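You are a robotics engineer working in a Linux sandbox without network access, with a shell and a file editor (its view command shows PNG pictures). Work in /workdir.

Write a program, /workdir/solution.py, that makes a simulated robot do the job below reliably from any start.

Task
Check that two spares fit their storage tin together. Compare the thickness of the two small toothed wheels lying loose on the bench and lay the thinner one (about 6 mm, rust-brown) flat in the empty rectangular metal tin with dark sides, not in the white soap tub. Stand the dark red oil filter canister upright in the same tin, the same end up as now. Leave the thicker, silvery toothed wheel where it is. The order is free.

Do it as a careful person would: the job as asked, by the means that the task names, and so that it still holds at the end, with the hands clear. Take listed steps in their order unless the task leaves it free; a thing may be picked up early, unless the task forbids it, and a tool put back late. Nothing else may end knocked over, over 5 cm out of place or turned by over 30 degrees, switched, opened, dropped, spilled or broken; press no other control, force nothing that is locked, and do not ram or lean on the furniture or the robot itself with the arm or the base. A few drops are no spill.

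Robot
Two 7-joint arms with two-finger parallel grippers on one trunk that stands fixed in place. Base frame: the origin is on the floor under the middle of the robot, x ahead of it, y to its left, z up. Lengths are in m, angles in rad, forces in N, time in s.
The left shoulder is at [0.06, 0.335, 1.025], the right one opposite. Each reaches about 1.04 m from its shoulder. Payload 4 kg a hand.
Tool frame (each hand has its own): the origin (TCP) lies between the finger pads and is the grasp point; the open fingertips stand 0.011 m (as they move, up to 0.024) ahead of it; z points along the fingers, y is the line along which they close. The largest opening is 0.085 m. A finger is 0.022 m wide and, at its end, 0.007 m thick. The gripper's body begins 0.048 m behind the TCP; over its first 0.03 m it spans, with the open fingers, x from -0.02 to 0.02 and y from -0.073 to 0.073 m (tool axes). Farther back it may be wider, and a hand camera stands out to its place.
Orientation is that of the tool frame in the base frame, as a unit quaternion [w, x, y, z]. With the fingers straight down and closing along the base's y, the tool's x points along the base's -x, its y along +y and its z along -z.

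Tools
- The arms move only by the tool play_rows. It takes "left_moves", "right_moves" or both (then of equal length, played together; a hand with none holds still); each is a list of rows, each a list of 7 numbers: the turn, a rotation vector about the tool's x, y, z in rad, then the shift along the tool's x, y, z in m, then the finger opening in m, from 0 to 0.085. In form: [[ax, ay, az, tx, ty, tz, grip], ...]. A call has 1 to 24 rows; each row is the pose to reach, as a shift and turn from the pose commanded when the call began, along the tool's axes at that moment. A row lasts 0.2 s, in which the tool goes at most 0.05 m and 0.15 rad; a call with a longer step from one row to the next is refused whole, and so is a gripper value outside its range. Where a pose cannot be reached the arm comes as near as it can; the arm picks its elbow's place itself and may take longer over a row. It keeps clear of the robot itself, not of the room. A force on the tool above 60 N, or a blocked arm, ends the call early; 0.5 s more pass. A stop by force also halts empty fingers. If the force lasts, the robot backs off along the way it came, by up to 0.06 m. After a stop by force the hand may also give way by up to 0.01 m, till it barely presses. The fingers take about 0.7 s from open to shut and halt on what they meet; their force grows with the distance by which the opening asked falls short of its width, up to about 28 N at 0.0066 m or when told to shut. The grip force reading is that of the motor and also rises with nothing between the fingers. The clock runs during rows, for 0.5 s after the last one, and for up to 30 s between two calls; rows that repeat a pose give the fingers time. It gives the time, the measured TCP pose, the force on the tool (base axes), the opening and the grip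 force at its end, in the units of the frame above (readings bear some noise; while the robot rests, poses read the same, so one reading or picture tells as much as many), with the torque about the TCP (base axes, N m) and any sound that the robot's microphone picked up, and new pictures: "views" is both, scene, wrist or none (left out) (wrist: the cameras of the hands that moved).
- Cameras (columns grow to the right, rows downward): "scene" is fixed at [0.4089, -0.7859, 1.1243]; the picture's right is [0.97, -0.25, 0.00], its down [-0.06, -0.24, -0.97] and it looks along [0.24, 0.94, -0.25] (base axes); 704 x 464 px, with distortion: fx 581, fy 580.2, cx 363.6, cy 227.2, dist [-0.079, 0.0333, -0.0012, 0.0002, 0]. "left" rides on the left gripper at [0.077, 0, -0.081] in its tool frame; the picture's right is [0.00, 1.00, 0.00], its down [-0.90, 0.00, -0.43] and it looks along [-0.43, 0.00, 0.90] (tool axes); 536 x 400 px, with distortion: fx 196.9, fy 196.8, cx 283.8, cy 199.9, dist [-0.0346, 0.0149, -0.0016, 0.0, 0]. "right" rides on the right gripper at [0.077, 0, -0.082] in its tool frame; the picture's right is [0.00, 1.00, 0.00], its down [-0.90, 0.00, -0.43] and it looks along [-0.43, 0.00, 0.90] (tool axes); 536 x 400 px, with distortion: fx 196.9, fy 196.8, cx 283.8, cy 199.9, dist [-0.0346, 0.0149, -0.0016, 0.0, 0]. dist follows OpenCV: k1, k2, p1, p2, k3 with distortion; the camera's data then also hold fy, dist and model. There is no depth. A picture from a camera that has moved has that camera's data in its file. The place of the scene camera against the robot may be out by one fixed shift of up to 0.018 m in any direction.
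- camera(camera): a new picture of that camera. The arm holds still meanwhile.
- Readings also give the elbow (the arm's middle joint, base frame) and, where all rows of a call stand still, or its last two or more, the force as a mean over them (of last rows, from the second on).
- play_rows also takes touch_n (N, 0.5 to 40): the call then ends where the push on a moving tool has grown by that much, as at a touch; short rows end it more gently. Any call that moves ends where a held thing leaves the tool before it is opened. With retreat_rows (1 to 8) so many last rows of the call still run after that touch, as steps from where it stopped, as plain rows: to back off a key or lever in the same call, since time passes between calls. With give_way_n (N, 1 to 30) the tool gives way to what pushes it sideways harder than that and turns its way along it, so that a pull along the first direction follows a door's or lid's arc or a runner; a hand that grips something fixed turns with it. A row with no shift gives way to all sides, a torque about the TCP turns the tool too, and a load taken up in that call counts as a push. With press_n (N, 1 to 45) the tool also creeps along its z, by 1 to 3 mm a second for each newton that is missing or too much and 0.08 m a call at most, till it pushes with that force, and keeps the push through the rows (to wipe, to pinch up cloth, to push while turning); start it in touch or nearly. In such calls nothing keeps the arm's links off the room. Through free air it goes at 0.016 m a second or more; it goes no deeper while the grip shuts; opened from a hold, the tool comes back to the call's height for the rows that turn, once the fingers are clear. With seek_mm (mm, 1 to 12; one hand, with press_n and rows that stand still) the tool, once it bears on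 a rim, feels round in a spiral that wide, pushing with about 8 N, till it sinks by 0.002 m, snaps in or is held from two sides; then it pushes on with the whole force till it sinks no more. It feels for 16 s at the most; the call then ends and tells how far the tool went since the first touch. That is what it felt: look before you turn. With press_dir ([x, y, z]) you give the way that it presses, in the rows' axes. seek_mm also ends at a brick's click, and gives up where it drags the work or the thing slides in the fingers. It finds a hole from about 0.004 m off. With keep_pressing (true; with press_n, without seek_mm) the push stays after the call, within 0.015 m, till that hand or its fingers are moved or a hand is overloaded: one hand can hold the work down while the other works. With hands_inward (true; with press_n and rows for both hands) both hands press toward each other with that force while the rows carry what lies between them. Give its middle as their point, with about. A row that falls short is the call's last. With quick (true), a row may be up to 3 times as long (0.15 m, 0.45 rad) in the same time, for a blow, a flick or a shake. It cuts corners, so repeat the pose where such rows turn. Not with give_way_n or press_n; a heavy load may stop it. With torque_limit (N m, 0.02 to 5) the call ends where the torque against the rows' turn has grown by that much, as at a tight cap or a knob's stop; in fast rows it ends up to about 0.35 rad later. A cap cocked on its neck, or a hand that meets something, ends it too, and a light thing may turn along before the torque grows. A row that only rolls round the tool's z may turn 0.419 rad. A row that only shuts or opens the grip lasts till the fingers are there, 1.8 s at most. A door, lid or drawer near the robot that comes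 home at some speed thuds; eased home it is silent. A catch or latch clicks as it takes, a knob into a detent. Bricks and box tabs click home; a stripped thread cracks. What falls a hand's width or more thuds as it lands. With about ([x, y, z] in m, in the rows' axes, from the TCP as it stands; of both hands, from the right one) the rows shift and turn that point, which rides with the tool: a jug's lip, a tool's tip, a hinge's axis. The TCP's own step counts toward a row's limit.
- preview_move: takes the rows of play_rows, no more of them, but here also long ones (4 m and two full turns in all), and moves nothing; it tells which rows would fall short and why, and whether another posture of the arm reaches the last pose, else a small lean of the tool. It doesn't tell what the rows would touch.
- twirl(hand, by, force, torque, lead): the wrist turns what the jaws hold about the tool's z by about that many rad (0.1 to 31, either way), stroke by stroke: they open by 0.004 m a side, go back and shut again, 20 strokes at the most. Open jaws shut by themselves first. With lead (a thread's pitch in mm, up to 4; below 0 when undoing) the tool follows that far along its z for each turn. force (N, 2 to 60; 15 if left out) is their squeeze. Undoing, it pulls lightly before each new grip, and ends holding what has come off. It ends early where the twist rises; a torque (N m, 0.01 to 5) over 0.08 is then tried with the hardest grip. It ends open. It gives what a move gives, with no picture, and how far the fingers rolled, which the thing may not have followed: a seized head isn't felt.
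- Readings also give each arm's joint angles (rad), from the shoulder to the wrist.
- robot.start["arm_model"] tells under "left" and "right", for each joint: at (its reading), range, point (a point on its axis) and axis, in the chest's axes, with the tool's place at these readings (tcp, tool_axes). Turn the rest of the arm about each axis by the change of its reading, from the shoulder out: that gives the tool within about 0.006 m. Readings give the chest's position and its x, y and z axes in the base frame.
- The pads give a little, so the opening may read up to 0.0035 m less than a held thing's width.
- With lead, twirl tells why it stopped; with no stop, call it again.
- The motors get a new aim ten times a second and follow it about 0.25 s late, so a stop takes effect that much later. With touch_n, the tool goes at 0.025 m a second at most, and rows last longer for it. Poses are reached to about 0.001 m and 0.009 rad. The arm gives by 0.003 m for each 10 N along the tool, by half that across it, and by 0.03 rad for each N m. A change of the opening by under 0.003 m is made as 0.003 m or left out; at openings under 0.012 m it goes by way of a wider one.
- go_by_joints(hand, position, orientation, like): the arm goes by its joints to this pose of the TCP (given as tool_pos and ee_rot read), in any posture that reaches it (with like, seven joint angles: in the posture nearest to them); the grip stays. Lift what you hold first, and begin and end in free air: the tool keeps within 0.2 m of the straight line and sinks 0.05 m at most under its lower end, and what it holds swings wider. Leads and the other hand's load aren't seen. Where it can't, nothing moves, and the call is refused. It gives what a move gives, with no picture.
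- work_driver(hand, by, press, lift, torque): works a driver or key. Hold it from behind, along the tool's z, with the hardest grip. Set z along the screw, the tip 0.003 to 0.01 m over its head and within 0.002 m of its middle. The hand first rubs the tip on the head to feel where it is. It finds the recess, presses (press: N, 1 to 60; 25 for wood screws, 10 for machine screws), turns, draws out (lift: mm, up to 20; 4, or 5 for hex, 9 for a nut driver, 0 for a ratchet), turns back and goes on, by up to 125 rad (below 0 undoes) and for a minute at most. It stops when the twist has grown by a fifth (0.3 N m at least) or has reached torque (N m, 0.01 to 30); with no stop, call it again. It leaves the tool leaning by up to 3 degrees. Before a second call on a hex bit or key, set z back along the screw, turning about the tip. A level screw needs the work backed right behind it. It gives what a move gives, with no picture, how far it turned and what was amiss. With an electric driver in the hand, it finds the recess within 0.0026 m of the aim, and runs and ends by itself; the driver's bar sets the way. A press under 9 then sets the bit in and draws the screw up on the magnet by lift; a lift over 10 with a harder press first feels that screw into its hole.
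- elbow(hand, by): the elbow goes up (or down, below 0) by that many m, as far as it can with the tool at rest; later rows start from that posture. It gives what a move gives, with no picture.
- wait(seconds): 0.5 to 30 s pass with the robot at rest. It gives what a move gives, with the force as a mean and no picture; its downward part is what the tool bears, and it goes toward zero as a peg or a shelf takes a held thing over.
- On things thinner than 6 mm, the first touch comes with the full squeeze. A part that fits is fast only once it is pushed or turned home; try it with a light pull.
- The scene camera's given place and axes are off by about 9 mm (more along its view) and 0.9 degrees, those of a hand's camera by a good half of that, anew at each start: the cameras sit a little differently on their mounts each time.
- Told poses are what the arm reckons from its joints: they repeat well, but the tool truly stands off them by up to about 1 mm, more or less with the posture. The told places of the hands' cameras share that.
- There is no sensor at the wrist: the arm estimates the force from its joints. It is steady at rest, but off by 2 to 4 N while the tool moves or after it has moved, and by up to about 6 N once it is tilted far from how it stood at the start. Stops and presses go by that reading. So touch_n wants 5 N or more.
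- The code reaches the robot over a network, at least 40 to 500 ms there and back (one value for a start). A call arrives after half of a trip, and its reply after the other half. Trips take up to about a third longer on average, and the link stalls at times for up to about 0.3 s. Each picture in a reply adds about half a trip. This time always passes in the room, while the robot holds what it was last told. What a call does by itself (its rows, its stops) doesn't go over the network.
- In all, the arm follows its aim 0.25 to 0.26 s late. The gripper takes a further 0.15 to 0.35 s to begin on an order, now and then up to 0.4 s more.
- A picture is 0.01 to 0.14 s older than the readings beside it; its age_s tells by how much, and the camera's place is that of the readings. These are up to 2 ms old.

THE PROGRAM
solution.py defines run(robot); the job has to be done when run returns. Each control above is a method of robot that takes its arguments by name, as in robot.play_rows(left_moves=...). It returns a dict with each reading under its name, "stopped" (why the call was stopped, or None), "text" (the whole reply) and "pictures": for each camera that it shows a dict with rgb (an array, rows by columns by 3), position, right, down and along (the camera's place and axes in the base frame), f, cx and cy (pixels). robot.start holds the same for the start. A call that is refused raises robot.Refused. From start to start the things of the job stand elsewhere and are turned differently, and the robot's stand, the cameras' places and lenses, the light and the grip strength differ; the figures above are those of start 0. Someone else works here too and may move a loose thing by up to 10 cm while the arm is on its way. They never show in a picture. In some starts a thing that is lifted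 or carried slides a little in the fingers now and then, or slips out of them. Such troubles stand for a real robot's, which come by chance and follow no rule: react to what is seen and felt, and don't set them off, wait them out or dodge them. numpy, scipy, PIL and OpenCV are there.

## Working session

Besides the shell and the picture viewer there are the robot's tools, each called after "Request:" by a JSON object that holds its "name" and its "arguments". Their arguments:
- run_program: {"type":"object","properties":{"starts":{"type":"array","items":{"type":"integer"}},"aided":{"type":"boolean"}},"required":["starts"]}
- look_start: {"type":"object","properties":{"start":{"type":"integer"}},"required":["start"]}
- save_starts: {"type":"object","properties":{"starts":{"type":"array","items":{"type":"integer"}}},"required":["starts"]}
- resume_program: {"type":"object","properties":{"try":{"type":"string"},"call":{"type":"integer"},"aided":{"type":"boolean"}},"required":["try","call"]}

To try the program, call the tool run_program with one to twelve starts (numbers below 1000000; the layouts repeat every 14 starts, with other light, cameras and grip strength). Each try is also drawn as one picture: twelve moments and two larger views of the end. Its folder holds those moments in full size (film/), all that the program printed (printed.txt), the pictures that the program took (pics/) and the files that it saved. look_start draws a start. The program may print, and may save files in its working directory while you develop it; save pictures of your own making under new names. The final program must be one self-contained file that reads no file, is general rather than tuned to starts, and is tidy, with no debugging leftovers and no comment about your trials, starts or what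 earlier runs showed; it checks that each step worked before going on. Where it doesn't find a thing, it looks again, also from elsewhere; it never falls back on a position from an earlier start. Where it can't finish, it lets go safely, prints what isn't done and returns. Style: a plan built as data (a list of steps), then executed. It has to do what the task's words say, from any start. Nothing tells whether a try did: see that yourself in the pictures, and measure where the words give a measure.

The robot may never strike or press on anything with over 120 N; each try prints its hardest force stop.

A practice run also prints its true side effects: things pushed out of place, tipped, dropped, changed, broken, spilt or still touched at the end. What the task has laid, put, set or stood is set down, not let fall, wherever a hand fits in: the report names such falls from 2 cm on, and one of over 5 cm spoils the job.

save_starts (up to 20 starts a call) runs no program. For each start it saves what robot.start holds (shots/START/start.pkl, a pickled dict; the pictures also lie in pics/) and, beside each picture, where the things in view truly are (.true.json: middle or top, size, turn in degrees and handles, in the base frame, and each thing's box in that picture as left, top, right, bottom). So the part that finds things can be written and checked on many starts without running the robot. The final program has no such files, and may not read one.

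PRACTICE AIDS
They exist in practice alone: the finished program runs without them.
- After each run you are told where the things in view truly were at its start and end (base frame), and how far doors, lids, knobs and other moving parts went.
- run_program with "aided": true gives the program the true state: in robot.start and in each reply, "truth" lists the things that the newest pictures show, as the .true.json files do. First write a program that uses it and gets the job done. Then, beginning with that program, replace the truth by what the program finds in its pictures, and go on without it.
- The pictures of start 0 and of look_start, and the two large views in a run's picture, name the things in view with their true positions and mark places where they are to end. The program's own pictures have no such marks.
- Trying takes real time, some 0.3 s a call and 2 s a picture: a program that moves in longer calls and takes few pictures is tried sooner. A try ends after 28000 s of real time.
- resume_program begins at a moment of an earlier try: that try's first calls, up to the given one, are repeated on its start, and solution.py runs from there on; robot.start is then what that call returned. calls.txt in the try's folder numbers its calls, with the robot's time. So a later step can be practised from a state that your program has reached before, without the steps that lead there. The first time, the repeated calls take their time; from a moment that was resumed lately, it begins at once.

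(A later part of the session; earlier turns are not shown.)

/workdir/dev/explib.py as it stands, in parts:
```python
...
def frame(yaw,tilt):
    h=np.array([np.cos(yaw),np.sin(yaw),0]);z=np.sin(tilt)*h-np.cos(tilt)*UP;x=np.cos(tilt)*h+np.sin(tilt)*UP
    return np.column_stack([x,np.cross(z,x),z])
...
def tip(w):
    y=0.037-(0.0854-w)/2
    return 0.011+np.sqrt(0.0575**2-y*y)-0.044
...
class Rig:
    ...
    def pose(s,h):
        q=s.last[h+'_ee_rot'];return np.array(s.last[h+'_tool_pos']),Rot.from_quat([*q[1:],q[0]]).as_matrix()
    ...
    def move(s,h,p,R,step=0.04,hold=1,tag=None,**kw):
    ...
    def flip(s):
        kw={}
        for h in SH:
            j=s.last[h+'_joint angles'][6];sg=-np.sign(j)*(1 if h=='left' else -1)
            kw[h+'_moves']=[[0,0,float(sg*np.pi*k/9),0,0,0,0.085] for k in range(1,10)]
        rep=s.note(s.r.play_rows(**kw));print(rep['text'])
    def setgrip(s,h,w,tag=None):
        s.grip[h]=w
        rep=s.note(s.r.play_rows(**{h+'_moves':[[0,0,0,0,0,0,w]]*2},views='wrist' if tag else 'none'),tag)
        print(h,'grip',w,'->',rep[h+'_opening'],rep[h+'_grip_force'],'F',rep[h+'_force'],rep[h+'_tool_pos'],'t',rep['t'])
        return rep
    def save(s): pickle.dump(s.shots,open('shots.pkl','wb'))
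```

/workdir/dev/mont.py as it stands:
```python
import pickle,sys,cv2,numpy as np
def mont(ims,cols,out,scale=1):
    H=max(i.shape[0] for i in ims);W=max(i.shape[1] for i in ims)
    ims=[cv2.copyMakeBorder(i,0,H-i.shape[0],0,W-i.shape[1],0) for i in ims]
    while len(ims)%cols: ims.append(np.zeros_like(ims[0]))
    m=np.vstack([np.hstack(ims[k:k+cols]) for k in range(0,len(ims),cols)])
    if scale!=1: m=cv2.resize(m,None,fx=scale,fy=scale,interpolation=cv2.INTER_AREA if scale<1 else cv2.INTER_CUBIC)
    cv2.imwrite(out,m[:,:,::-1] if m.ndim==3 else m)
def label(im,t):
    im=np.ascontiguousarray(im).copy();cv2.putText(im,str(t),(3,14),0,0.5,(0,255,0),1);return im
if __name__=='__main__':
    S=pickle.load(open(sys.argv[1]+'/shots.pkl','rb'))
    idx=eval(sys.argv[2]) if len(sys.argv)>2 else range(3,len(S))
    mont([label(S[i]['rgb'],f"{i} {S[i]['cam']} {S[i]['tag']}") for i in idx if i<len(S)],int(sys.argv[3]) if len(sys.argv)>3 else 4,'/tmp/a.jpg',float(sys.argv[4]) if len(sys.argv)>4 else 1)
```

View /tmp/a.jpg

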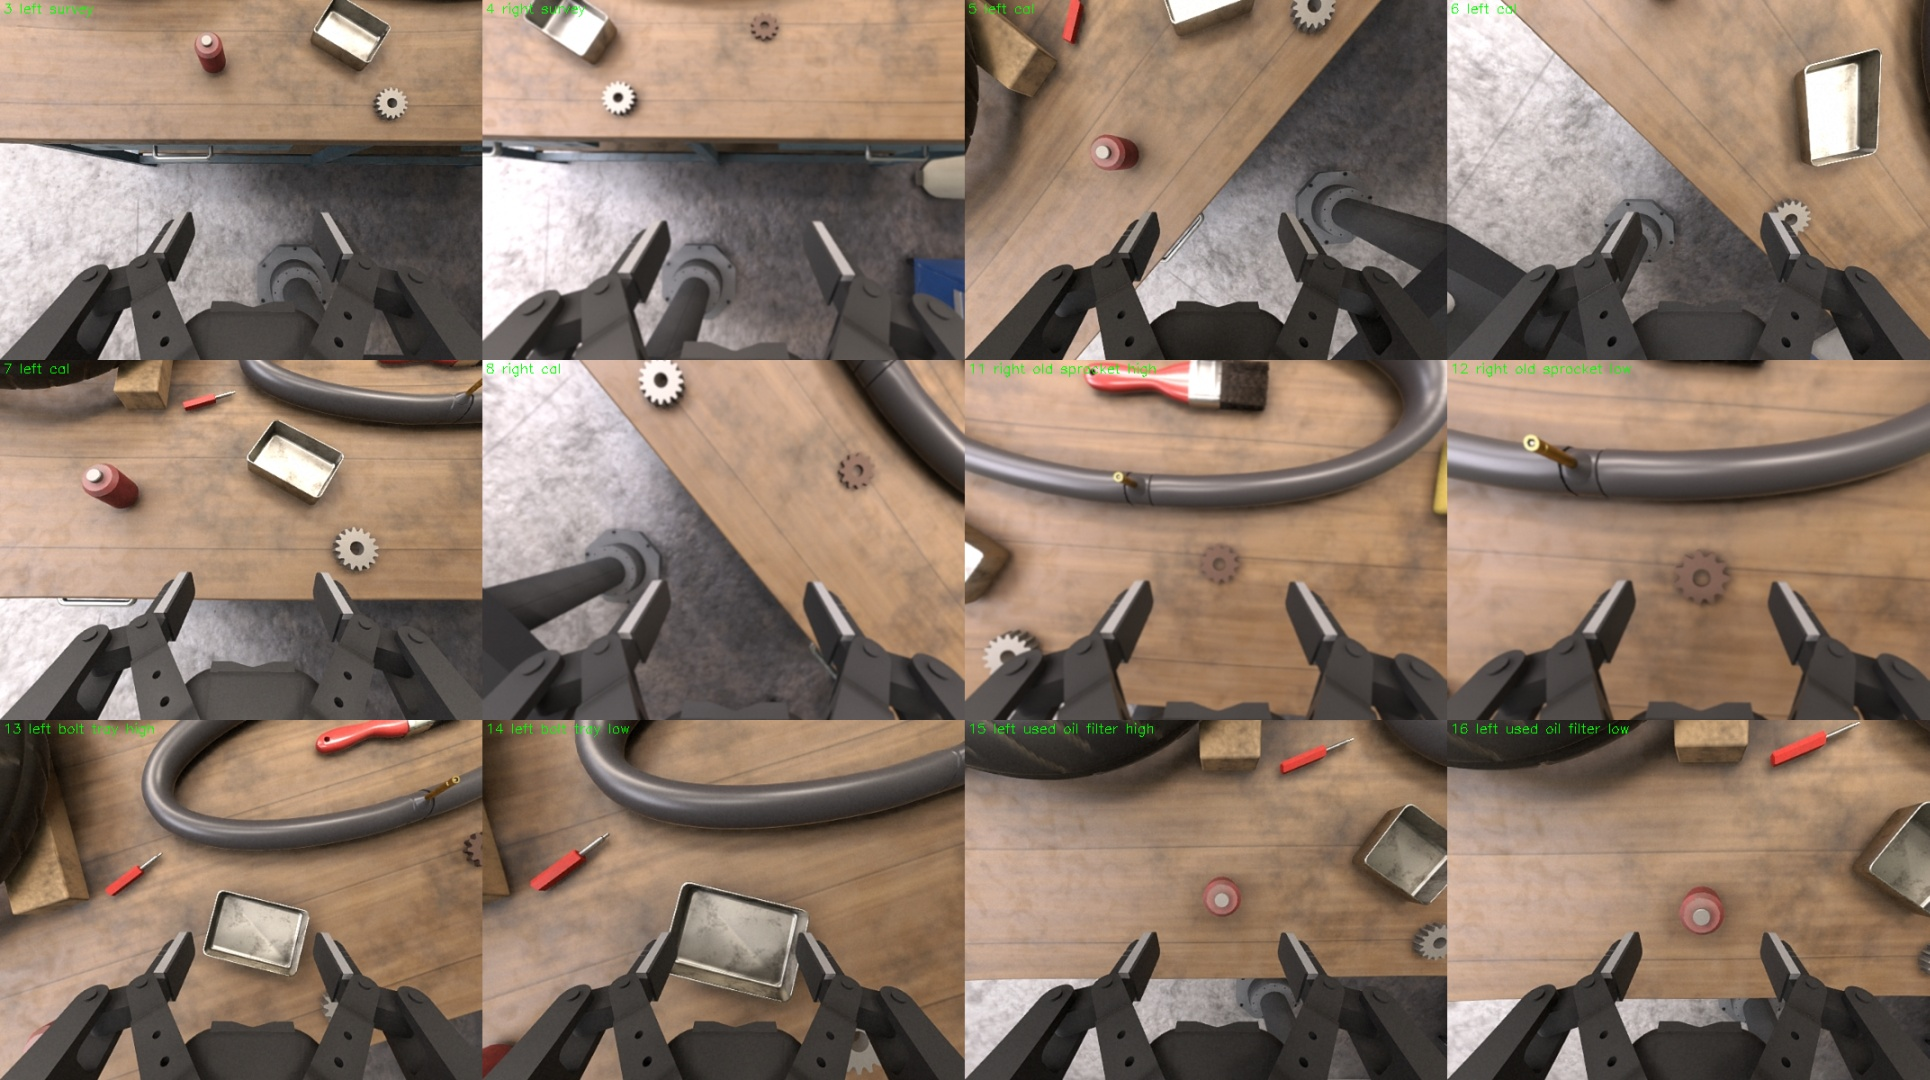

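```bash
cd /workdir; cat > dev/exp2.py <<'E'
import sys,io
def run(robot):
    out=sys.stdout;sys.stdout=open('log.txt','w')
    g=Rig(robot)
    g.flip()
    D=np.radians
    h='right'
    for tl,yw in ((0,0),(0,8),(0,16),(15,0),(15,16),(30,0),(30,8),(30,16),(38,0)):
        t=g.truth['old sprocket'];c=np.array(t['centre']);R=frame(D(yw),D(tl));hd=np.array([np.cos(D(yw)),np.sin(D(yw)),0])
        u=min(0.011,0.0015/max(1e-6,np.tan(D(tl))))
        corner=np.array([c[0],c[1],0.8])-u*hd
        p=corner-tip(0.048)*R[:,2]+0.011*R[:,0]
        g.grip[h]=0.06
        print('---- tilt',tl,'yaw',yw,'p',p,t)
        g.move(h,p+[0,0,0.05],R)
        p2=p+(tip(0.048)-tip(0.06))*R[:,2]
        g.move(h,p2+[0,0,0.005],R,hold=2,tag=f'pre {tl} {yw}')
        rep=g.move(h,p2-[0,0,0.006],R,step=0.001,hold=0,touch_n=5)
        if tl==0 and yw==0: print(rep['text'])
        print('touch dz',(g.pose(h)[0]-p2)[2])
        p[2]+=(g.pose(h)[0]-p2)[2]+0.0005
        g.move(h,p,R,hold=2)
        g.setgrip(h,0.0,tag=f'shut {tl} {yw}');print(g.truth['old sprocket'])
        g.move(h,p+[0,0,0.04],R,step=0.01,tag=f'lift {tl} {yw}');print(g.truth['old sprocket'])
        g.move(h,p+[0.06,0,0.04],R)
        g.move(h,p+[0,0,0.04],R,tag='back');print(g.truth['old sprocket'])
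        g.move(h,p+[0,0,0.005],R,hold=2)
        g.move(h,p-[0,0,0.005],R,step=0.001,hold=0,touch_n=5);print('set dz',(g.pose(h)[0]-p)[2])
        g.setgrip(h,0.054)
        g.move(h,p+[0,0,0.05],R,step=0.01,tag='after');print(g.truth['old sprocket'])
    g.save();sys.stdout.close();sys.stdout=out
E
cat dev/explib.py dev/exp2.py > solution.py
```

```text
(no output)
```

Request:
{"name": "run_program", "arguments": {"starts": [0], "aided": true}}

```text
start 0: the program ran to its end; ended at 177 s after 109 calls; force stops 0; side effects: none; picture: runs/003_start0/film.png
truly, at the start (base frame, m): old sprocket middle [0.607, -0.265, 0.803], turned -174.0 degrees; bolt tray top [0.73, -0.19, 0.804], turned -111.0 degrees; used oil filter middle [0.732, 0.123, 0.828], turned 56.0 degrees; gear wheel middle [0.65, -0.07, 0.806], turned -90.0 degrees
truly, at the end (base frame, m): old sprocket middle [0.722, -0.333, 0.803], turned -168.0 degrees; bolt tray top [0.73, -0.19, 0.804], turned -111.0 degrees; used oil filter middle [0.732, 0.123, 0.828], turned 56.0 degrees; tin of bolts middle [0.73, -0.19, 0.814], turned -111.0 degrees; new inner tube valve middle [0.874, -0.24, 0.836], turned -90.0 degrees; gear wheel middle [0.65, -0.07, 0.806], turned -90.0 degrees; new inner tube middle [0.994, -0.24, 0.819]; soap brush middle [1.01, -0.27, 0.808], turned -90.0 degrees; sponge middle [0.92, -0.64, 0.816]; right bench drawer middle [0.738, -0.67, 0.685], slid to 0.0 (shut 0.0, open 0.33)
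truly, parts that move: right bench drawer slides from 0 (shut) to 330 (open) mm: 0 at the start, 0 to 0 on the way, 0 at the end
```

```bash
cd /workdir; sed -n '20,$p' runs/003_start0/log.txt | sed -e "s/ q \[.*//" -e "s/'name': 'old sprocket', //" -e "s/'size[^]]*\], //" -e "s/, 'box.*//" | grep -v -E "^(left|chest|right_|right joints)" | grep -v "right None" | cut -c1-150 | head -130
```

```text
---- tilt 0 yaw 0 p [ 0.607      -0.265       0.82151018] {'centre': [0.607, -0.265, 0.803], 'yaw': -174.0, 'tilt': 0, 'foot_top_z': [0.8, 0.806]}
right pre 0 0 t 9.2 err [-0.1 -0.4 -0.2] [-0.002  0.002  0.   ] F [-1.0, 1.4, 1.6] w 0.0605 0.1
STOPPED stopped in row 9 (right hand): the force on the tool changed by as much as was asked; the commanded pose now lies on the row's line, as far al
t: 11.5
stopped in row 9 (right hand): the force on the tool changed by as much as was asked; the commanded pose now lies on the row's line, as far along as t
touch dz -0.00041295424364284905
right grip 0.0 -> 0.0 23.0 F [-0.3, -0.9, 5.0] [0.6069, -0.2643, 0.8237] t 14.4
{'centre': [0.642, -0.311, 0.803], 'yaw': -171.0, 'tilt': 0, 'foot_top_z': [0.8, 0.806]}
right lift 0 0 t 16.0 err [-0.3 -1.3 -2.2] [ 0.    -0.004  0.   ] F [0.8, 0.6, 0.0] w 0.0 22.9
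{'centre': [0.642, -0.311, 0.803], 'yaw': -171.0, 'tilt': 0, 'foot_top_z': [0.8, 0.806]}
right back t 18.3 err [-0.6  0.   0.1] [-0.002  0.     0.   ] F [1.3, 0.8, 2.2] w 0.0 22.5
{'centre': [0.642, -0.311, 0.803], 'yaw': -171.0, 'tilt': 0, 'foot_top_z': [0.8, 0.806]}
STOPPED stopped in row 8 (right hand): the force on the tool changed by as much as was asked; the commanded pose now lies on the row's line, as far al
set dz 0.0019027717086338436
right grip 0.054 -> 0.054 0.0 F [-1.0, -1.1, 0.9] [0.6074, -0.2646, 0.8238] t 23.3
right after t 25.1 err [ 0.1 -0.6  0.2] [-0.002  0.     0.   ] F [-0.3, 2.3, -1.0] w 0.054 0.1
{'centre': [0.642, -0.311, 0.803], 'yaw': -171.0, 'tilt': 0, 'foot_top_z': [0.8, 0.806]}
---- tilt 0 yaw 8 p [ 0.642      -0.311       0.82151018] {'centre': [0.642, -0.311, 0.803], 'yaw': -171.0, 'tilt': 0, 'foot_top_z': [0.8, 0.806]}
right pre 0 8 t 27.6 err [-0.5 -0.7  0.4] [-0.004 -0.002 -0.   ] F [-1.2, -0.2, 2.7] w 0.0601 0.1
STOPPED stopped in row 11 (right hand): the force on the tool changed by as much as was asked; the commanded pose now lies on the row's line, as far a
touch dz -0.000512954243642838
right grip 0.0 -> 0.0468 27.3 F [-1.5, 1.3, 1.7] [0.6421, -0.311, 0.8215] t 33.3
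{'centre': [0.642, -0.311, 0.803], 'yaw': -171.0, 'tilt': 0, 'foot_top_z': [0.8, 0.806]}
right lift 0 8 t 34.9 err [-0.4  0.1 -0.5] [ 0.     0.    -0.005] F [1.8, -0.3, -0.1] w 0.0468 27.3
{'centre': [0.642, -0.311, 0.843], 'yaw': -171.0, 'tilt': 0, 'foot_top_z': [0.84, 0.846]}
right back t 37.2 err [-0.3 -0.4  0.7] [-0.004 -0.004 -0.005] F [1.9, -0.5, 0.9] w 0.0468 27.7
{'centre': [0.642, -0.311, 0.844], 'yaw': -171.0, 'tilt': 0, 'foot_top_z': [0.841, 0.847]}
STOPPED stopped in row 8 (right hand): the force on the tool changed by as much as was asked; the commanded pose now lies on the row's line, as far al
set dz -0.00019722829136614717
right grip 0.054 -> 0.054 0.0 F [-0.6, 1.3, 2.1] [0.6428, -0.3109, 0.8213] t 42.0
right after t 43.9 err [0.2 0.3 0.1] [ 0.002  0.004 -0.005] F [0.8, -0.3, 0.9] w 0.054 0.0
{'centre': [0.643, -0.311, 0.803], 'yaw': -171.0, 'tilt': 0, 'foot_top_z': [0.8, 0.806]}
---- tilt 0 yaw 16 p [ 0.643      -0.311       0.82151018] {'centre': [0.643, -0.311, 0.803], 'yaw': -171.0, 'tilt': 0, 'foot_top_z': [0.8, 0.806]}
right pre 0 16 t 46.5 err [-0.5 -0.5  0.3] [-0.     0.002  0.005] F [0.0, 0.1, 0.5] w 0.0601 0.1
STOPPED stopped in row 8 (right hand): the force on the tool changed by as much as was asked; the commanded pose now lies on the row's line, as far al
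touch dz -0.000612954243642827
right grip 0.0 -> 0.0476 27.8 F [-1.8, 1.5, 2.6] [0.643, -0.311, 0.8222] t 51.9
{'centre': [0.643, -0.311, 0.803], 'yaw': -171.0, 'tilt': 0, 'foot_top_z': [0.8, 0.806]}
STOPPED stopped in row 5 (right hand): the held thing left the tool; the commanded pose is now the measured one
right lift 0 16 t 53.5 err [ 0.5  0.4 -0.8] [-0.006 -0.001  0.005] F [1.3, 0.8, 0.7] w 0.0364 0.1
{'centre': [0.643, -0.31, 0.803], 'yaw': -170.0, 'tilt': 0, 'foot_top_z': [0.8, 0.806]}
right back t 55.9 err [-0.3  0.5  0.3] [0.002 0.002 0.005] F [1.3, 0.6, 2.1] w 0.0 22.8
{'centre': [0.643, -0.31, 0.803], 'yaw': -170.0, 'tilt': 0, 'foot_top_z': [0.8, 0.806]}
STOPPED stopped in row 5 (right hand): the force on the tool changed by as much as was asked; the commanded pose now lies on the row's line, as far al
set dz 0.008102771708633827
right grip 0.054 -> 0.054 0.2 F [0.2, -0.1, 3.5] [0.6438, -0.311, 0.8294] t 60.2
right after t 62.0 err [0.  0.3 0. ] [-0.002  0.002  0.005] F [-1.1, 0.1, 1.2] w 0.054 0.1
{'centre': [0.644, -0.311, 0.803], 'yaw': -170.0, 'tilt': 0, 'foot_top_z': [0.8, 0.806]}
---- tilt 15 yaw 0 p [ 0.64345986 -0.311       0.82362425] {'centre': [0.644, -0.311, 0.803], 'yaw': -170.0, 'tilt': 0, 'foot_top_z': [0.8, 0.806]}
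right pre 15 0 t 64.9 err [0.3 0.3 0.4] [-0.001 -0.003  0.008] F [-0.8, -2.4, 2.7] w 0.0601 0.1
STOPPED stopped in row 11 (right hand): the force on the tool changed by as much as was asked; the commanded pose now lies on the row's line, as far a
touch dz -0.0005087056167435433
right grip 0.0 -> 0.048 27.2 F [-1.1, -1.1, 2.9] [0.643, -0.3107, 0.8234] t 70.7
{'centre': [0.644, -0.311, 0.803], 'yaw': -170.0, 'tilt': 0, 'foot_top_z': [0.8, 0.806]}
STOPPED stopped in row 5 (right hand): the held thing left the tool; the commanded pose is now the measured one
right lift 15 0 t 72.1 err [ 0.  -0.7 -1.7] [ 0.    -0.001 -0.002] F [1.0, 2.2, 0.8] w 0.0256 2.1
{'centre': [0.643, -0.311, 0.803], 'yaw': -171.0, 'tilt': 0, 'foot_top_z': [0.8, 0.806]}
right back t 74.5 err [-0.3  0.7 -0.2] [ 0.002  0.001 -0.002] F [-0.7, -3.0, 2.8] w 0.0 22.7
{'centre': [0.643, -0.311, 0.803], 'yaw': -171.0, 'tilt': 0, 'foot_top_z': [0.8, 0.806]}
STOPPED stopped in row 5 (right hand): the force on the tool changed by as much as was asked; the commanded pose now lies on the row's line, as far al
set dz 0.004984455281858646
right grip 0.054 -> 0.0536 0.0 F [0.5, -1.9, 2.6] [0.644, -0.312, 0.8279] t 78.8
right after t 80.6 err [0.3 0.8 1. ] [-0.001 -0.003  0.008] F [-0.7, 1.0, 0.7] w 0.0536 0.0
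{'centre': [0.64, -0.323, 0.803], 'yaw': -165.0, 'tilt': 0, 'foot_top_z': [0.8, 0.806]}
---- tilt 15 yaw 16 p [ 0.63948079 -0.32314888  0.82362425] {'centre': [0.64, -0.323, 0.803], 'yaw': -165.0, 'tilt': 0, 'foot_top_z': [0.8, 0.806]}
right pre 15 16 t 83.3 err [-0.6 -0.6 -1.1] [-0.003 -0.005 -0.002] F [0.3, -1.3, 2.9] w 0.0595 0.0
STOPPED stopped in row 10 (right hand): the force on the tool changed by as much as was asked; the commanded pose now lies on the row's line, as far a
touch dz -0.00020870561674346533
right grip 0.0 -> 0.0468 27.8 F [0.5, -2.2, 4.4] [0.6401, -0.323, 0.824] t 88.9
{'centre': [0.64, -0.323, 0.803], 'yaw': -165.0, 'tilt': 0, 'foot_top_z': [0.8, 0.806]}
STOPPED stopped in row 5 (right hand): the held thing left the tool; the commanded pose is now the measured one
right lift 15 16 t 90.3 err [-0.4  0.9 -0.6] [ 0.003 -0.004  0.009] F [-0.9, 0.0, 0.8] w 0.036 0.0
{'centre': [0.639, -0.324, 0.803], 'yaw': -163.0, 'tilt': 0, 'foot_top_z': [0.8, 0.806]}
right back t 92.7 err [-0.7  0.1  0.3] [ 0.004 -0.     0.001] F [-0.8, 1.1, 2.5] w 0.0 21.6
{'centre': [0.639, -0.324, 0.803], 'yaw': -163.0, 'tilt': 0, 'foot_top_z': [0.8, 0.806]}
STOPPED stopped in row 6 (right hand): the force on the tool changed by as much as was asked; the commanded pose now lies on the row's line, as far al
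set dz 0.004684455281858568
right grip 0.054 -> 0.0536 0.1 F [-0.3, -1.8, 3.0] [0.6401, -0.3231, 0.8284] t 97.3
right after t 99.1 err [0.  0.1 0.3] [ 0.002 -0.004  0.   ] F [0.2, -0.6, 0.9] w 0.0536 0.1
{'centre': [0.639, -0.323, 0.803], 'yaw': -164.0, 'tilt': 0, 'foot_top_z': [0.8, 0.806]}
---- tilt 30 yaw 0 p [ 0.63517311 -0.323       0.82412836] {'centre': [0.639, -0.323, 0.803], 'yaw': -164.0, 'tilt': 0, 'foot_top_z': [0.8, 0.806]}
right pre 30 0 t 102.1 err [ 0.4  0.4 -0.8] [ 0.001  0.003 -0.002] F [2.3, -1.2, 0.9] w 0.0595 0.0
STOPPED stopped in row 9 (right hand): the force on the tool changed by as much as was asked; the commanded pose now lies on the row's line, as far al
touch dz -0.000552303916364183
right grip 0.0 -> 0.048 27.8 F [2.5, -1.0, 1.0] [0.635, -0.3235, 0.8239] t 107.7
{'centre': [0.639, -0.324, 0.803], 'yaw': -164.0, 'tilt': 0, 'foot_top_z': [0.8, 0.806]}
right lift 30 0 t 109.5 err [-0.6  0.   0.4] [ 0.007 -0.002  0.006] F [0.1, -1.4, -0.6] w 0.048 27.7
{'centre': [0.639, -0.323, 0.844], 'yaw': -164.0, 'tilt': 1, 'foot_top_z': [0.84, 0.847]}
STOPPED stopped in row 3 (right hand): the held thing left the tool; the commanded pose is now the measured one
right back t 112.1 err [-0.3 -0.2 -0.1] [-0.003 -0.002 -0.005] F [1.5, 0.1, 0.8] w 0.0 21.7
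{'centre': [0.699, -0.325, 0.803], 'yaw': -163.0, 'tilt': 0, 'foot_top_z': [0.8, 0.806]}
STOPPED stopped in row 8 (right hand): the force on the tool changed by as much as was asked; the commanded pose now lies on the row's line, as far al
set dz 0.0016239394010061359
right grip 0.054 -> 0.0536 0.0 F [1.1, 0.0, 3.7] [0.6352, -0.323, 0.826] t 117.0
right after t 118.8 err [-0.3  0.  -0.1] [-0.003  0.    -0.003] F [-1.9, 0.2, -0.5] w 0.0536 0.0
{'centre': [0.699, -0.325, 0.803], 'yaw': -163.0, 'tilt': 0, 'foot_top_z': [0.8, 0.806]}
---- tilt 30 yaw 8 p [ 0.69521035 -0.3255326   0.82412836] {'centre': [0.699, -0.325, 0.803], 'yaw': -163.0, 'tilt': 0, 'foot_top_z': [0.8, 0.806]}
right pre 30 8 t 121.3 err [ 0.  -0.  -0.1] [ 0.005 -0.     0.004] F [0.5, -0.2, 2.4] w 0.0595 0.0
STOPPED stopped in row 10 (right hand): the force on the tool changed by as much as was asked; the commanded pose now lies on the row's line, as far a
touch dz -0.0007523039163641609
right grip 0.0 -> 0.048 28.0 F [0.0, -1.2, 1.4] [0.6954, -0.3248, 0.8241] t 127.0
{'centre': [0.699, -0.325, 0.803], 'yaw': -162.0, 'tilt': 0, 'foot_top_z': [0.8, 0.806]}
right lift 30 8 t 128.6 err [-0.3 -0.5 -0.3] [ 0.002 -0.    -0.007] F [0.9, -2.0, 0.1] w 0.048 28.2
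{'centre': [0.699, -0.326, 0.843], 'yaw': -162.0, 'tilt': 0, 'foot_top_z': [0.84, 0.846]}
STOPPED stopped in row 3 (right hand): the held thing left the tool; the commanded pose is now the measured one
right back t 130.9 err [-0.4 -0.3  0.3] [ 0.003 -0.002  0.006] F [1.4, -1.1, 2.2] w 0.0348 1.5
{'centre': [0.719, -0.327, 0.803], 'yaw': -170.0, 'tilt': 0, 'foot_top_z': [0.8, 0.806]}
STOPPED stopped in row 4 (right hand): the force on the tool changed by as much as was asked; the commanded pose now lies on the row's line, as far al
set dz 0.00772393940100613
right grip 0.054 -> 0.054 0.0 F [0.2, 0.2, 1.3] [0.6957, -0.3258, 0.8313] t 135.0
right after t 136.7 err [ 0.3 -0.3  0.1] [ 0.003  0.002 -0.005] F [0.7, -0.8, 2.3] w 0.054 0.1
{'centre': [0.72, -0.333, 0.803], 'yaw': -169.0, 'tilt': 0, 'foot_top_z': [0.8, 0.806]}
---- tilt 30 yaw 16 p [ 0.71632136 -0.33405483  0.82412836] {'centre': [0.72, -0.333, 0.803], 'yaw': -169.0, 'tilt': 0, 'foot_top_z': [0.8, 0.806]}
right pre 30 16 t 139.4 err [-0.3 -0.4  0.4] [-0.003 -0.001  0.002] F [-0.5, -3.2, 3.1] w 0.0601 0.1
STOPPED stopped in row 11 (right hand): the force on the tool changed by as much as was asked; the commanded pose now lies on the row's line, as far a
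touch dz -0.000452303916364194
right grip 0.0 -> 0.0476 27.7 F [-0.8, -0.9, 1.6] [0.7158, -0.334, 0.8239] t 145.2
{'centre': [0.72, -0.333, 0.803], 'yaw': -169.0, 'tilt': 0, 'foot_top_z': [0.8, 0.806]}
right lift 30 16 t 147.0 err [-0.1  0.2 -0.2] [-0.    -0.001  0.001] F [-0.6, -2.2, -0.1] w 0.0476 28.1
{'centre': [0.721, -0.333, 0.843], 'yaw': -169.0, 'tilt': 0, 'foot_top_z': [0.84, 0.846]}
right back t 149.5 err [-0.1 -0.   0. ] [-0.001  0.001  0.003] F [1.9, -1.1, 1.9] w 0.0476 27.6
{'centre': [0.721, -0.333, 0.843], 'yaw': -169.0, 'tilt': 0, 'foot_top_z': [0.84, 0.846]}
STOPPED stopped in row 11 (right hand): the force on the tool changed by as much as was asked; the commanded pose now lies on the row's line, as far a
set dz -0.0003760605989938659
right grip 0.054 -> 0.0543 0.1 F [0.5, -1.4, 3.2] [0.7172, -0.3336, 0.8237] t 154.9
right after t 156.8 err [-0.5 -0.3 -0.2] [-0.     0.002  0.001] F [1.0, -2.3, 1.3] w 0.0543 0.0
{'centre': [0.722, -0.333, 0.803], 'yaw': -168.0, 'tilt': 0, 'foot_top_z': [0.8, 0.806]}
---- tilt 38 yaw 0 p [ 0.71550522 -0.333       0.82372253] {'centre': [0.722, -0.333, 0.803], 'yaw': -168.0, 'tilt': 0, 'foot_top_z': [0.8, 0.806]}
right pre 38 0 t 159.6 err [-0.1 -0.2 -0.1] [0.001 0.001 0.003] F [-0.4, -0.5, 1.9] w 0.0605 0.0
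STOPPED stopped in row 10 (right hand): the force on the tool changed by as much as was asked; the commanded pose now lies on the row's line, as far a
```

```bash
cd /workdir; grep -A4 -E "^t: 11.5" runs/003_start0/log.txt | cut -c1-600; tail -12 runs/003_start0/log.txt | cut -c1-200; python3 - <<'E'
import sys;sys.path.insert(0,'dev')
from mont import *
S=pickle.load(open('runs/003_start0/shots.pkl','rb'))
ims=[label(cv2.resize(s['rgb'][170:300,190:380],None,fx=2,fy=2,interpolation=cv2.INTER_CUBIC),s['tag']) for s in S[3:] if s['tag'].startswith(('shut','lift'))]
mont(ims[2:],4,'/tmp/a.jpg')
E
```

```text
t: 11.5
left_tool_pos: [0.5175, 0.1668, 1.0354]
left_ee_rot: [0.0, 1.0, 0.0, 0.0]
left_force: [0.9, -3.3, 1.2]
left_moment: [0.5, -0.06, 0.04]
right lift 38 0 t 167.4 err [-0.2  0.6  0.3] [-0.001  0.003  0.002] F [0.3, -1.0, 0.4] w 0.048 27.7 q [ 0.03  0.68  0.06  1.78 -1.16  0.04  1.14]
{'name': 'old sprocket', 'centre': [0.721, -0.333, 0.844], 'size': [0.048, 0.047, 0.006], 'yaw': -168.0, 'tilt': 0, 'foot_top_z': [0.841, 0.847]}
right None t 168.6 err [ 0.5  0.5 -0.5] [-0.002 -0.008 -0.007] F [-0.6, -2.6, 2.7] w 0.048 27.8 q [ 0.22  0.8   0.39  1.55 -1.06  0.29  0.91]
right back t 169.9 err [-0.2 -1.  -0.1] [ 0.003  0.001 -0.003] F [2.3, -0.7, 3.8] w 0.048 27.8 q [ 0.02  0.68  0.05  1.78 -1.15  0.04  1.15]
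{'name': 'old sprocket', 'centre': [0.721, -0.334, 0.843], 'size': [0.048, 0.047, 0.006], 'yaw': -167.0, 'tilt': 0, 'foot_top_z': [0.84, 0.846]}
right None t 171.1 err [-0.1  0.7 -0.7] [-0.001  0.001  0.004] F [-1.5, -1.5, 2.7] w 0.048 27.4 q [-0.15  0.77 -0.22  1.78 -1.05 -0.15  1.13]
STOPPED stopped in row 9 (right hand): the force on the tool changed by as much as was asked; the commanded pose now lies on the row's line, as far along as the tool got
right None t 173.5 err [ 0.1 -0.4  4.8] [-0.001  0.001  0.004] F [0.4, -1.7, 5.3] w 0.048 27.9 q [-0.17  0.78 -0.25  1.78 -1.03 -0.17  1.12]
set dz -0.00018904167244682135
right grip 0.054 -> 0.0536 0.1 F [0.8, -0.5, 4.7] [0.7155, -0.3334, 0.8233] t 174.6
right after t 176.6 err [ 0.4 -0.2  0.1] [-0.001  0.003  0.004] F [-0.3, -0.6, 0.3] w 0.054 0.0 q [ 0.08  0.66  0.14  1.77 -1.12  0.09  1.09]
{'name': 'old sprocket', 'centre': [0.722, -0.333, 0.803], 'size': [0.048, 0.047, 0.006], 'yaw': -168.0, 'tilt': 0, 'foot_top_z': [0.8, 0.806]}
```

View /tmp/a.jpg

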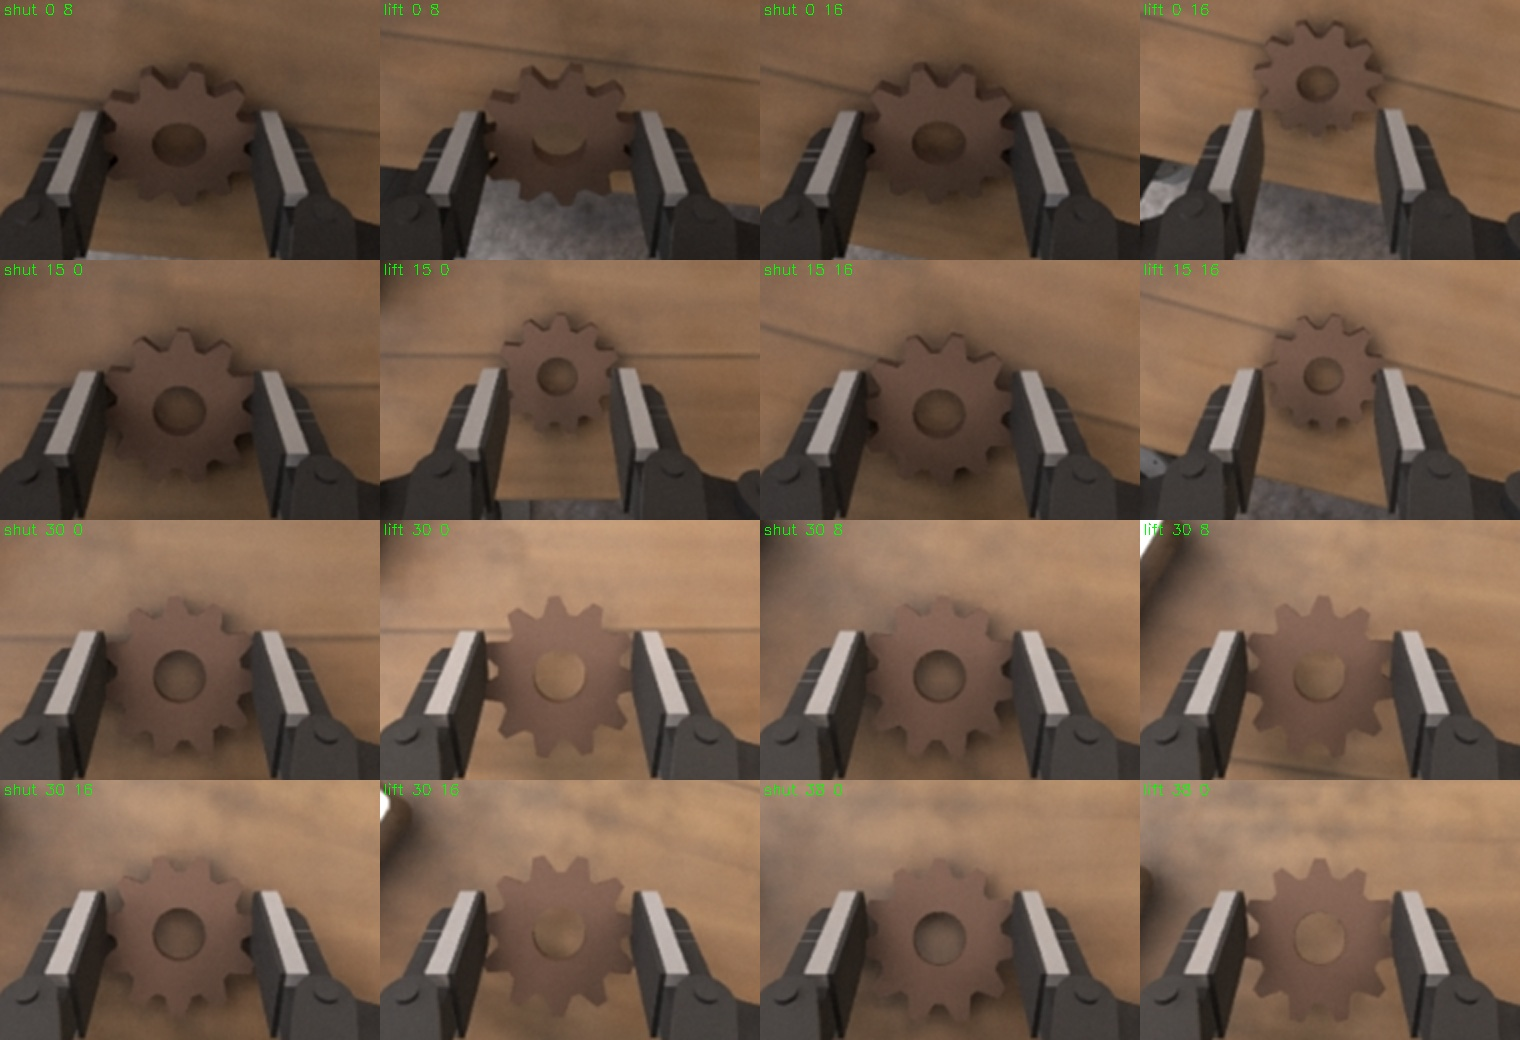

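```bash
cd /workdir; cat > dev/exp2.py <<'E'
import sys,io
def run(robot):
    out=sys.stdout;sys.stdout=open('log.txt','w');res=[]
    g=Rig(robot)
    g.flip()
    D=np.radians
    h='right'
    g.move(h,[0.62,-0.25,0.98],frame(0,D(20)),tag='look')
    for tl,yw in ((0,0),(0,16),(15,0),(15,16),(30,0),(30,16)):
      for k in range(3):
        t=g.truth['old sprocket'];c=np.array(t['centre']);R=frame(D(yw),D(tl));hd=np.array([np.cos(D(yw)),np.sin(D(yw)),0])
        u=min(0.011,0.0015/max(1e-6,np.tan(D(tl))))
        corner=np.array([c[0],c[1],0.8])-u*hd
        p=corner-tip(0.048)*R[:,2]+0.011*R[:,0]
        g.grip[h]=0.06
        g.move(h,p+[0,0,0.05],R)
        p2=p+(tip(0.048)-tip(0.06))*R[:,2]
        g.move(h,p2+[0,0,0.012],R,hold=2,tag=f'pre {tl} {yw}')
        if np.linalg.norm(c-g.truth['old sprocket']['centre'])<0.003: break
        res.append('moved');g.move(h,p+[0,0,0.05],R)
      g.move(h,p2+[0,0,0.004],R,hold=2)
      rep=g.move(h,p2-[0,0,0.006],R,step=0.001,hold=0,touch_n=5)
      p[2]+=(g.pose(h)[0]-p2)[2]+0.0005
      g.move(h,p,R,hold=2)
      w=g.setgrip(h,0.0)[h+'_opening']
      a=g.move(h,p+[0,0,0.04],R,step=0.01,tag=f'lift {tl} {yw}');za=g.truth['old sprocket']['centre'][2]
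      b=g.move(h,p+[0,-0.05,0.04],R)
      c=g.move(h,p+[0,0,0.04],R,tag='back');zb=g.truth['old sprocket']['centre'][2]
      res.append((tl,yw,w,[int(bool(r['stopped'])) for r in (a,b,c)],za,zb,g.truth['old sprocket']['tilt']))
      if c[h+'_opening']>0.04:
        g.move(h,p+[0,0,0.005],R,hold=2)
        g.move(h,p-[0,0,0.005],R,step=0.001,hold=0,touch_n=5)
      g.setgrip(h,0.054)
      g.move(h,p+[0,0,0.05],R,step=0.01,tag='after')
    g.save();sys.stdout.close();sys.stdout=out
    for r in res: print(r)
E
cat dev/explib.py dev/exp2.py > solution.py
```

```text
(no output)
```

Request:
{"name": "run_program", "arguments": {"starts": [1,5,11,14], "aided": true}}

```text
start 1: the program ran to its end; ended at 158 s after 80 calls; force stops 0; side effects: none; picture: runs/004_start1/film.png
truly, at the start (base frame, m): old sprocket middle [0.632, -0.217, 0.803], turned -34.0 degrees; bolt tray top [0.757, 0.074, 0.804], turned -83.0 degrees; used oil filter middle [0.627, 0.304, 0.828], turned 11.0 degrees
truly, at the end (base frame, m): old sprocket middle [0.634, -0.22, 0.803], turned -36.0 degrees; bolt tray top [0.757, 0.074, 0.804], turned -83.0 degrees; used oil filter middle [0.627, 0.304, 0.828], turned 11.0 degrees; gear wheel middle [0.65, -0.02, 0.806], turned -90.0 degrees; new inner tube valve middle [0.874, -0.19, 0.836], turned -90.0 degrees; tin of bolts middle [0.757, 0.074, 0.814], turned -83.0 degrees; new inner tube middle [0.994, -0.19, 0.819]; soap brush middle [1.01, -0.22, 0.808], turned -90.0 degrees
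truly, parts that move: right bench drawer slides from 0 (shut) to 330 (open) mm: 0 at the start, 0 to 0 on the way, 0 at the end
(0, 0, 0.0476, [0, 0, 0], 0.843, 0.843, 0)
(0, 16, 0.0468, [0, 0, 0], 0.842, 0.844, 1)
(15, 0, 0.048, [0, 0, 0], 0.842, 0.842, 0)
(15, 16, 0.0468, [0, 0, 0], 0.843, 0.844, 0)
(30, 0, 0.048, [0, 0, 0], 0.844, 0.843, 0)
(30, 16, 0.0468, [0, 0, 0], 0.843, 0.843, 0)

start 5: the program ran to its end; ended at 152 s after 81 calls; force stops 0; side effects: none; picture: runs/004_start5/film.png
truly, at the start (base frame, m): old sprocket middle [0.655, -0.367, 0.803], turned -119.0 degrees; bolt tray top [0.771, -0.052, 0.804], turned -49.0 degrees; used oil filter middle [0.673, 0.167, 0.828], turned -9.0 degrees; gear wheel middle [0.65, -0.07, 0.806], turned -90.0 degrees; tin of bolts middle [0.771, -0.052, 0.814], turned -49.0 degrees
truly, at the end (base frame, m): old sprocket middle [0.65, -0.443, 0.803], turned -112.0 degrees; bolt tray top [0.771, -0.052, 0.804], turned -49.0 degrees; used oil filter middle [0.673, 0.167, 0.828], turned -9.0 degrees; right bench drawer middle [0.738, -0.67, 0.685], slid to 0.0 (shut 0.0, open 0.33); new inner tube valve middle [0.874, -0.24, 0.836], turned -90.0 degrees; sponge middle [0.92, -0.64, 0.816]; gear wheel middle [0.65, -0.07, 0.806], turned -90.0 degrees; soap brush middle [1.01, -0.27, 0.808], turned -90.0 degrees; new inner tube middle [0.994, -0.24, 0.819]; tin of bolts middle [0.771, -0.052, 0.814], turned -49.0 degrees
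truly, parts that move: right bench drawer slides from 0 (shut) to 330 (open) mm: 0 at the start, 0 to 0 on the way, 0 at the end
moved
(0, 0, 0.048, [0, 0, 0], 0.843, 0.844, 0)
(0, 16, 0.0472, [1, 0, 0], 0.803, 0.803, 0)
(15, 0, 0.048, [0, 0, 0], 0.843, 0.843, 1)
(15, 16, 0.0468, [0, 0, 0], 0.843, 0.841, 3)
(30, 0, 0.048, [0, 0, 0], 0.843, 0.844, 0)
(30, 16, 0.0468, [0, 0, 0], 0.844, 0.845, 0)

start 11: the program ran to its end; ended at 164 s after 80 calls; force stops 0; side effects: none; picture: runs/004_start11/film.png
truly, at the start (base frame, m): old sprocket middle [0.655, -0.258, 0.803], turned -151.0 degrees; bolt tray top [0.772, 0.07, 0.804], turned -173.0 degrees; used oil filter middle [0.69, 0.171, 0.828], turned -140.0 degrees; gear wheel middle [0.7, -0.12, 0.806], turned -90.0 degrees
truly, at the end (base frame, m): old sprocket middle [0.658, -0.264, 0.803], turned -153.0 degrees; bolt tray top [0.772, 0.07, 0.804], turned -173.0 degrees; used oil filter middle [0.69, 0.171, 0.828], turned -140.0 degrees; gear wheel middle [0.7, -0.12, 0.806], turned -90.0 degrees; new inner tube valve middle [0.924, -0.29, 0.836], turned -90.0 degrees; tin of bolts middle [0.772, 0.07, 0.814], turned -173.0 degrees; new inner tube middle [1.044, -0.29, 0.819]; soap brush middle [1.06, -0.32, 0.808], turned -90.0 degrees
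(0, 0, 0.0472, [0, 0, 0], 0.843, 0.843, 0)
(0, 16, 0.048, [0, 0, 0], 0.844, 0.844, 0)
(15, 0, 0.0468, [0, 0, 0], 0.844, 0.843, 0)
(15, 16, 0.048, [0, 0, 0], 0.841, 0.843, 1)
(30, 0, 0.0468, [0, 0, 0], 0.843, 0.843, 0)
(30, 16, 0.048, [0, 0, 0], 0.843, 0.843, 0)

start 14: the program ran to its end; ended at 137 s after 78 calls; force stops 0; side effects: none; picture: runs/004_start14/film.png
truly, at the start (base frame, m): old sprocket middle [0.607, -0.265, 0.803], turned -174.0 degrees; bolt tray top [0.73, -0.19, 0.804], turned -111.0 degrees; used oil filter middle [0.732, 0.123, 0.828], turned 56.0 degrees; gear wheel middle [0.65, -0.07, 0.806], turned -90.0 degrees; tin of bolts middle [0.73, -0.19, 0.814], turned -111.0 degrees
truly, at the end (base frame, m): old sprocket middle [0.607, -0.267, 0.803], turned 176.0 degrees; bolt tray top [0.73, -0.19, 0.804], turned -111.0 degrees; used oil filter middle [0.732, 0.123, 0.828], turned 56.0 degrees; tin of bolts middle [0.73, -0.19, 0.814], turned -111.0 degrees; gear wheel middle [0.65, -0.07, 0.806], turned -90.0 degrees; new inner tube valve middle [0.874, -0.24, 0.836], turned -90.0 degrees; new inner tube middle [0.994, -0.24, 0.819]; soap brush middle [1.01, -0.27, 0.808], turned -90.0 degrees
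truly, parts that move: right bench drawer slides from 0 (shut) to 330 (open) mm: 0 at the start, 0 to 0 on the way, 0 at the end
(0, 0, 0.0476, [0, 0, 0], 0.843, 0.843, 0)
(0, 16, 0.0481, [0, 0, 0], 0.842, 0.843, 0)
(15, 0, 0.0467, [0, 0, 0], 0.843, 0.843, 0)
(15, 16, 0.0476, [1, 0, 0], 0.803, 0.803, 0)
(30, 0, 0.0467, [0, 0, 0], 0.842, 0.842, 3)
(30, 16, 0.0481, [0, 0, 0], 0.843, 0.842, 1)
```

```bash
cd /workdir; cat > dev/exp3.py <<'E'
import sys,io
def run(robot):
    out=sys.stdout;sys.stdout=open('log.txt','w');res=[]
    g=Rig(robot)
    g.flip()
    D=np.radians
    h='right'
    g.move(h,[0.62,-0.2,0.98],frame(0,D(20)),tag='look')
    for tl,dz in ((0,0.002),(0,0.012),(0,0.019),(30,0.002)):
        t=g.truth['bolt tray'];c=np.array(t['top']);yw=D((t['yaw']+90)%180-90)
        R=frame(yw,D(tl));g.grip[h]=0.04
        corner=lambda p,w:(p+tip(w)*R[:,2]-0.011*R[:,0])[2]
        p=c+[0,0,0.022]
        g.move(h,p+[0,0,0.05],R,tag='over')
        g.move(h,p+[0,0,0.008],R)
        g.move(h,p-[0,0,0.008],R,step=0.001,hold=0,touch_n=5)
        p1=g.pose(h)[0];res.append(('floor',tl,corner(p1,0.04)))
        g.move(h,p1+[0,0,dz-0.003],R) if dz>0.003 else None
        r=g.setgrip(h,0.085,tag=f'open {tl} {dz}');res.append(('open',tl,dz,r[h+'_opening'],r[h+'_grip_force'],round(corner(g.pose(h)[0],r[h+'_opening']),4),g.truth['bolt tray']))
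        r=g.setgrip(h,0.055);g.move(h,p+[0,0,0.05],R,tag='up')
    t=g.truth['bolt tray'];c=np.array(t['top']);yw=D((t['yaw']+90)%180-90);R=frame(yw,0);g.grip[h]=0.077
    p=c+[0,0,0.024+tip(0.077)]
    g.move(h,p+[0,0,0.01],R);g.move(h,p-[0,0,0.008],R,step=0.001,hold=0,touch_n=5,tag='rim');res.append(('rim',g.pose(h)[0][2]-tip(0.077)))
    g.move(h,p+[0,0,0.05],R)
    g.move(h,[0.5,-0.42,1.05],frame(0,D(20)))
    h='left';c=np.array(g.truth['used oil filter']['centre']);R=frame(0,0);g.grip[h]=0.0
    g.move(h,c+[0,0,0.1],R,tag='filter');c=np.array(g.truth['used oil filter']['centre'])
    for dx in (0,0.022,0.030):
        p=c+[dx,0,0.028+tip(0)]
        g.move(h,p+[0,0,0.008],R);g.move(h,p-[0,0,0.014],R,step=0.001,hold=0,touch_n=5);res.append(('top',dx,g.pose(h)[0][2]-tip(0)))
        g.move(h,p+[0,0,0.008],R)
    g.save();sys.stdout.close();sys.stdout=out
    for r in res: print(r)
E
cat dev/explib.py dev/exp3.py > solution.py
```

```text
(no output)
```

Request:
{"name": "run_program", "arguments": {"starts": [13], "aided": true}}

```text
start 13: the program ran to its end; ended at 86 s after 42 calls; force stops 0; side effects: none; picture: runs/005_start13/film.png
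truly, at the start (base frame, m): old sprocket middle [0.72, -0.342, 0.803], turned -111.0 degrees; bolt tray top [0.677, 0.04, 0.804], turned -6.0 degrees; used oil filter middle [0.682, 0.228, 0.828], turned -33.0 degrees; tin of bolts middle [0.677, 0.04, 0.814], turned -6.0 degrees; gear wheel middle [0.7, -0.07, 0.806], turned -90.0 degrees
truly, at the end (base frame, m): old sprocket middle [0.72, -0.342, 0.803], turned -111.0 degrees; bolt tray top [0.676, 0.051, 0.804], turned -8.0 degrees; used oil filter middle [0.682, 0.228, 0.828], turned -33.0 degrees; tin of bolts middle [0.676, 0.051, 0.814], turned -8.0 degrees; left bench drawer middle [0.788, 0.37, 0.685], slid to 0.0 (shut 0.0, open 0.33); gear wheel middle [0.7, -0.07, 0.806], turned -90.0 degrees
truly, parts that move: left bench drawer slides from 0 (shut) to 330 (open) mm: 0 at the start, 0 to 0 on the way, 0 at the end; fourteenth length of the rear tyre bead turns from 0 (shut) to 85 (open) degrees: -0 at the start, -0 to -0 on the way, -0 at the end
('floor', 0, np.float64(0.8036065533478131))
('open', 0, 0.002, 0.0878, 0.1, np.float64(0.8204), {'name': 'bolt tray', 'top': [0.677, 0.04, 0.804], 'size': [0.114, 0.079], 'yaw': -6.0})
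('floor', 0, np.float64(0.8035065533478131))
('open', 0, 0.012, 0.0866, 0.8, np.float64(0.8267), {'name': 'bolt tray', 'top': [0.676, 0.043, 0.804], 'size': [0.114, 0.079], 'yaw': -6.0})
('floor', 0, np.float64(0.803706553347813))
('open', 0, 0.019, 0.087, 0.1, np.float64(0.8314), {'name': 'bolt tray', 'top': [0.676, 0.052, 0.813], 'size': [0.114, 0.079], 'yaw': -6.0})
('floor', 30, np.float64(0.8034468986997791))
('open', 30, 0.002, 0.0878, 0.1, np.float64(0.8194), {'name': 'bolt tray', 'top': [0.673, 0.053, 0.804], 'size': [0.114, 0.079], 'yaw': -8.0})
('rim', np.float64(0.8293727832706606))
('top', 0, np.float64(0.8550832192447005))
('top', 0.022, np.float64(0.8491832192447005))
('top', 0.03, np.float64(0.8491832192447005))
```

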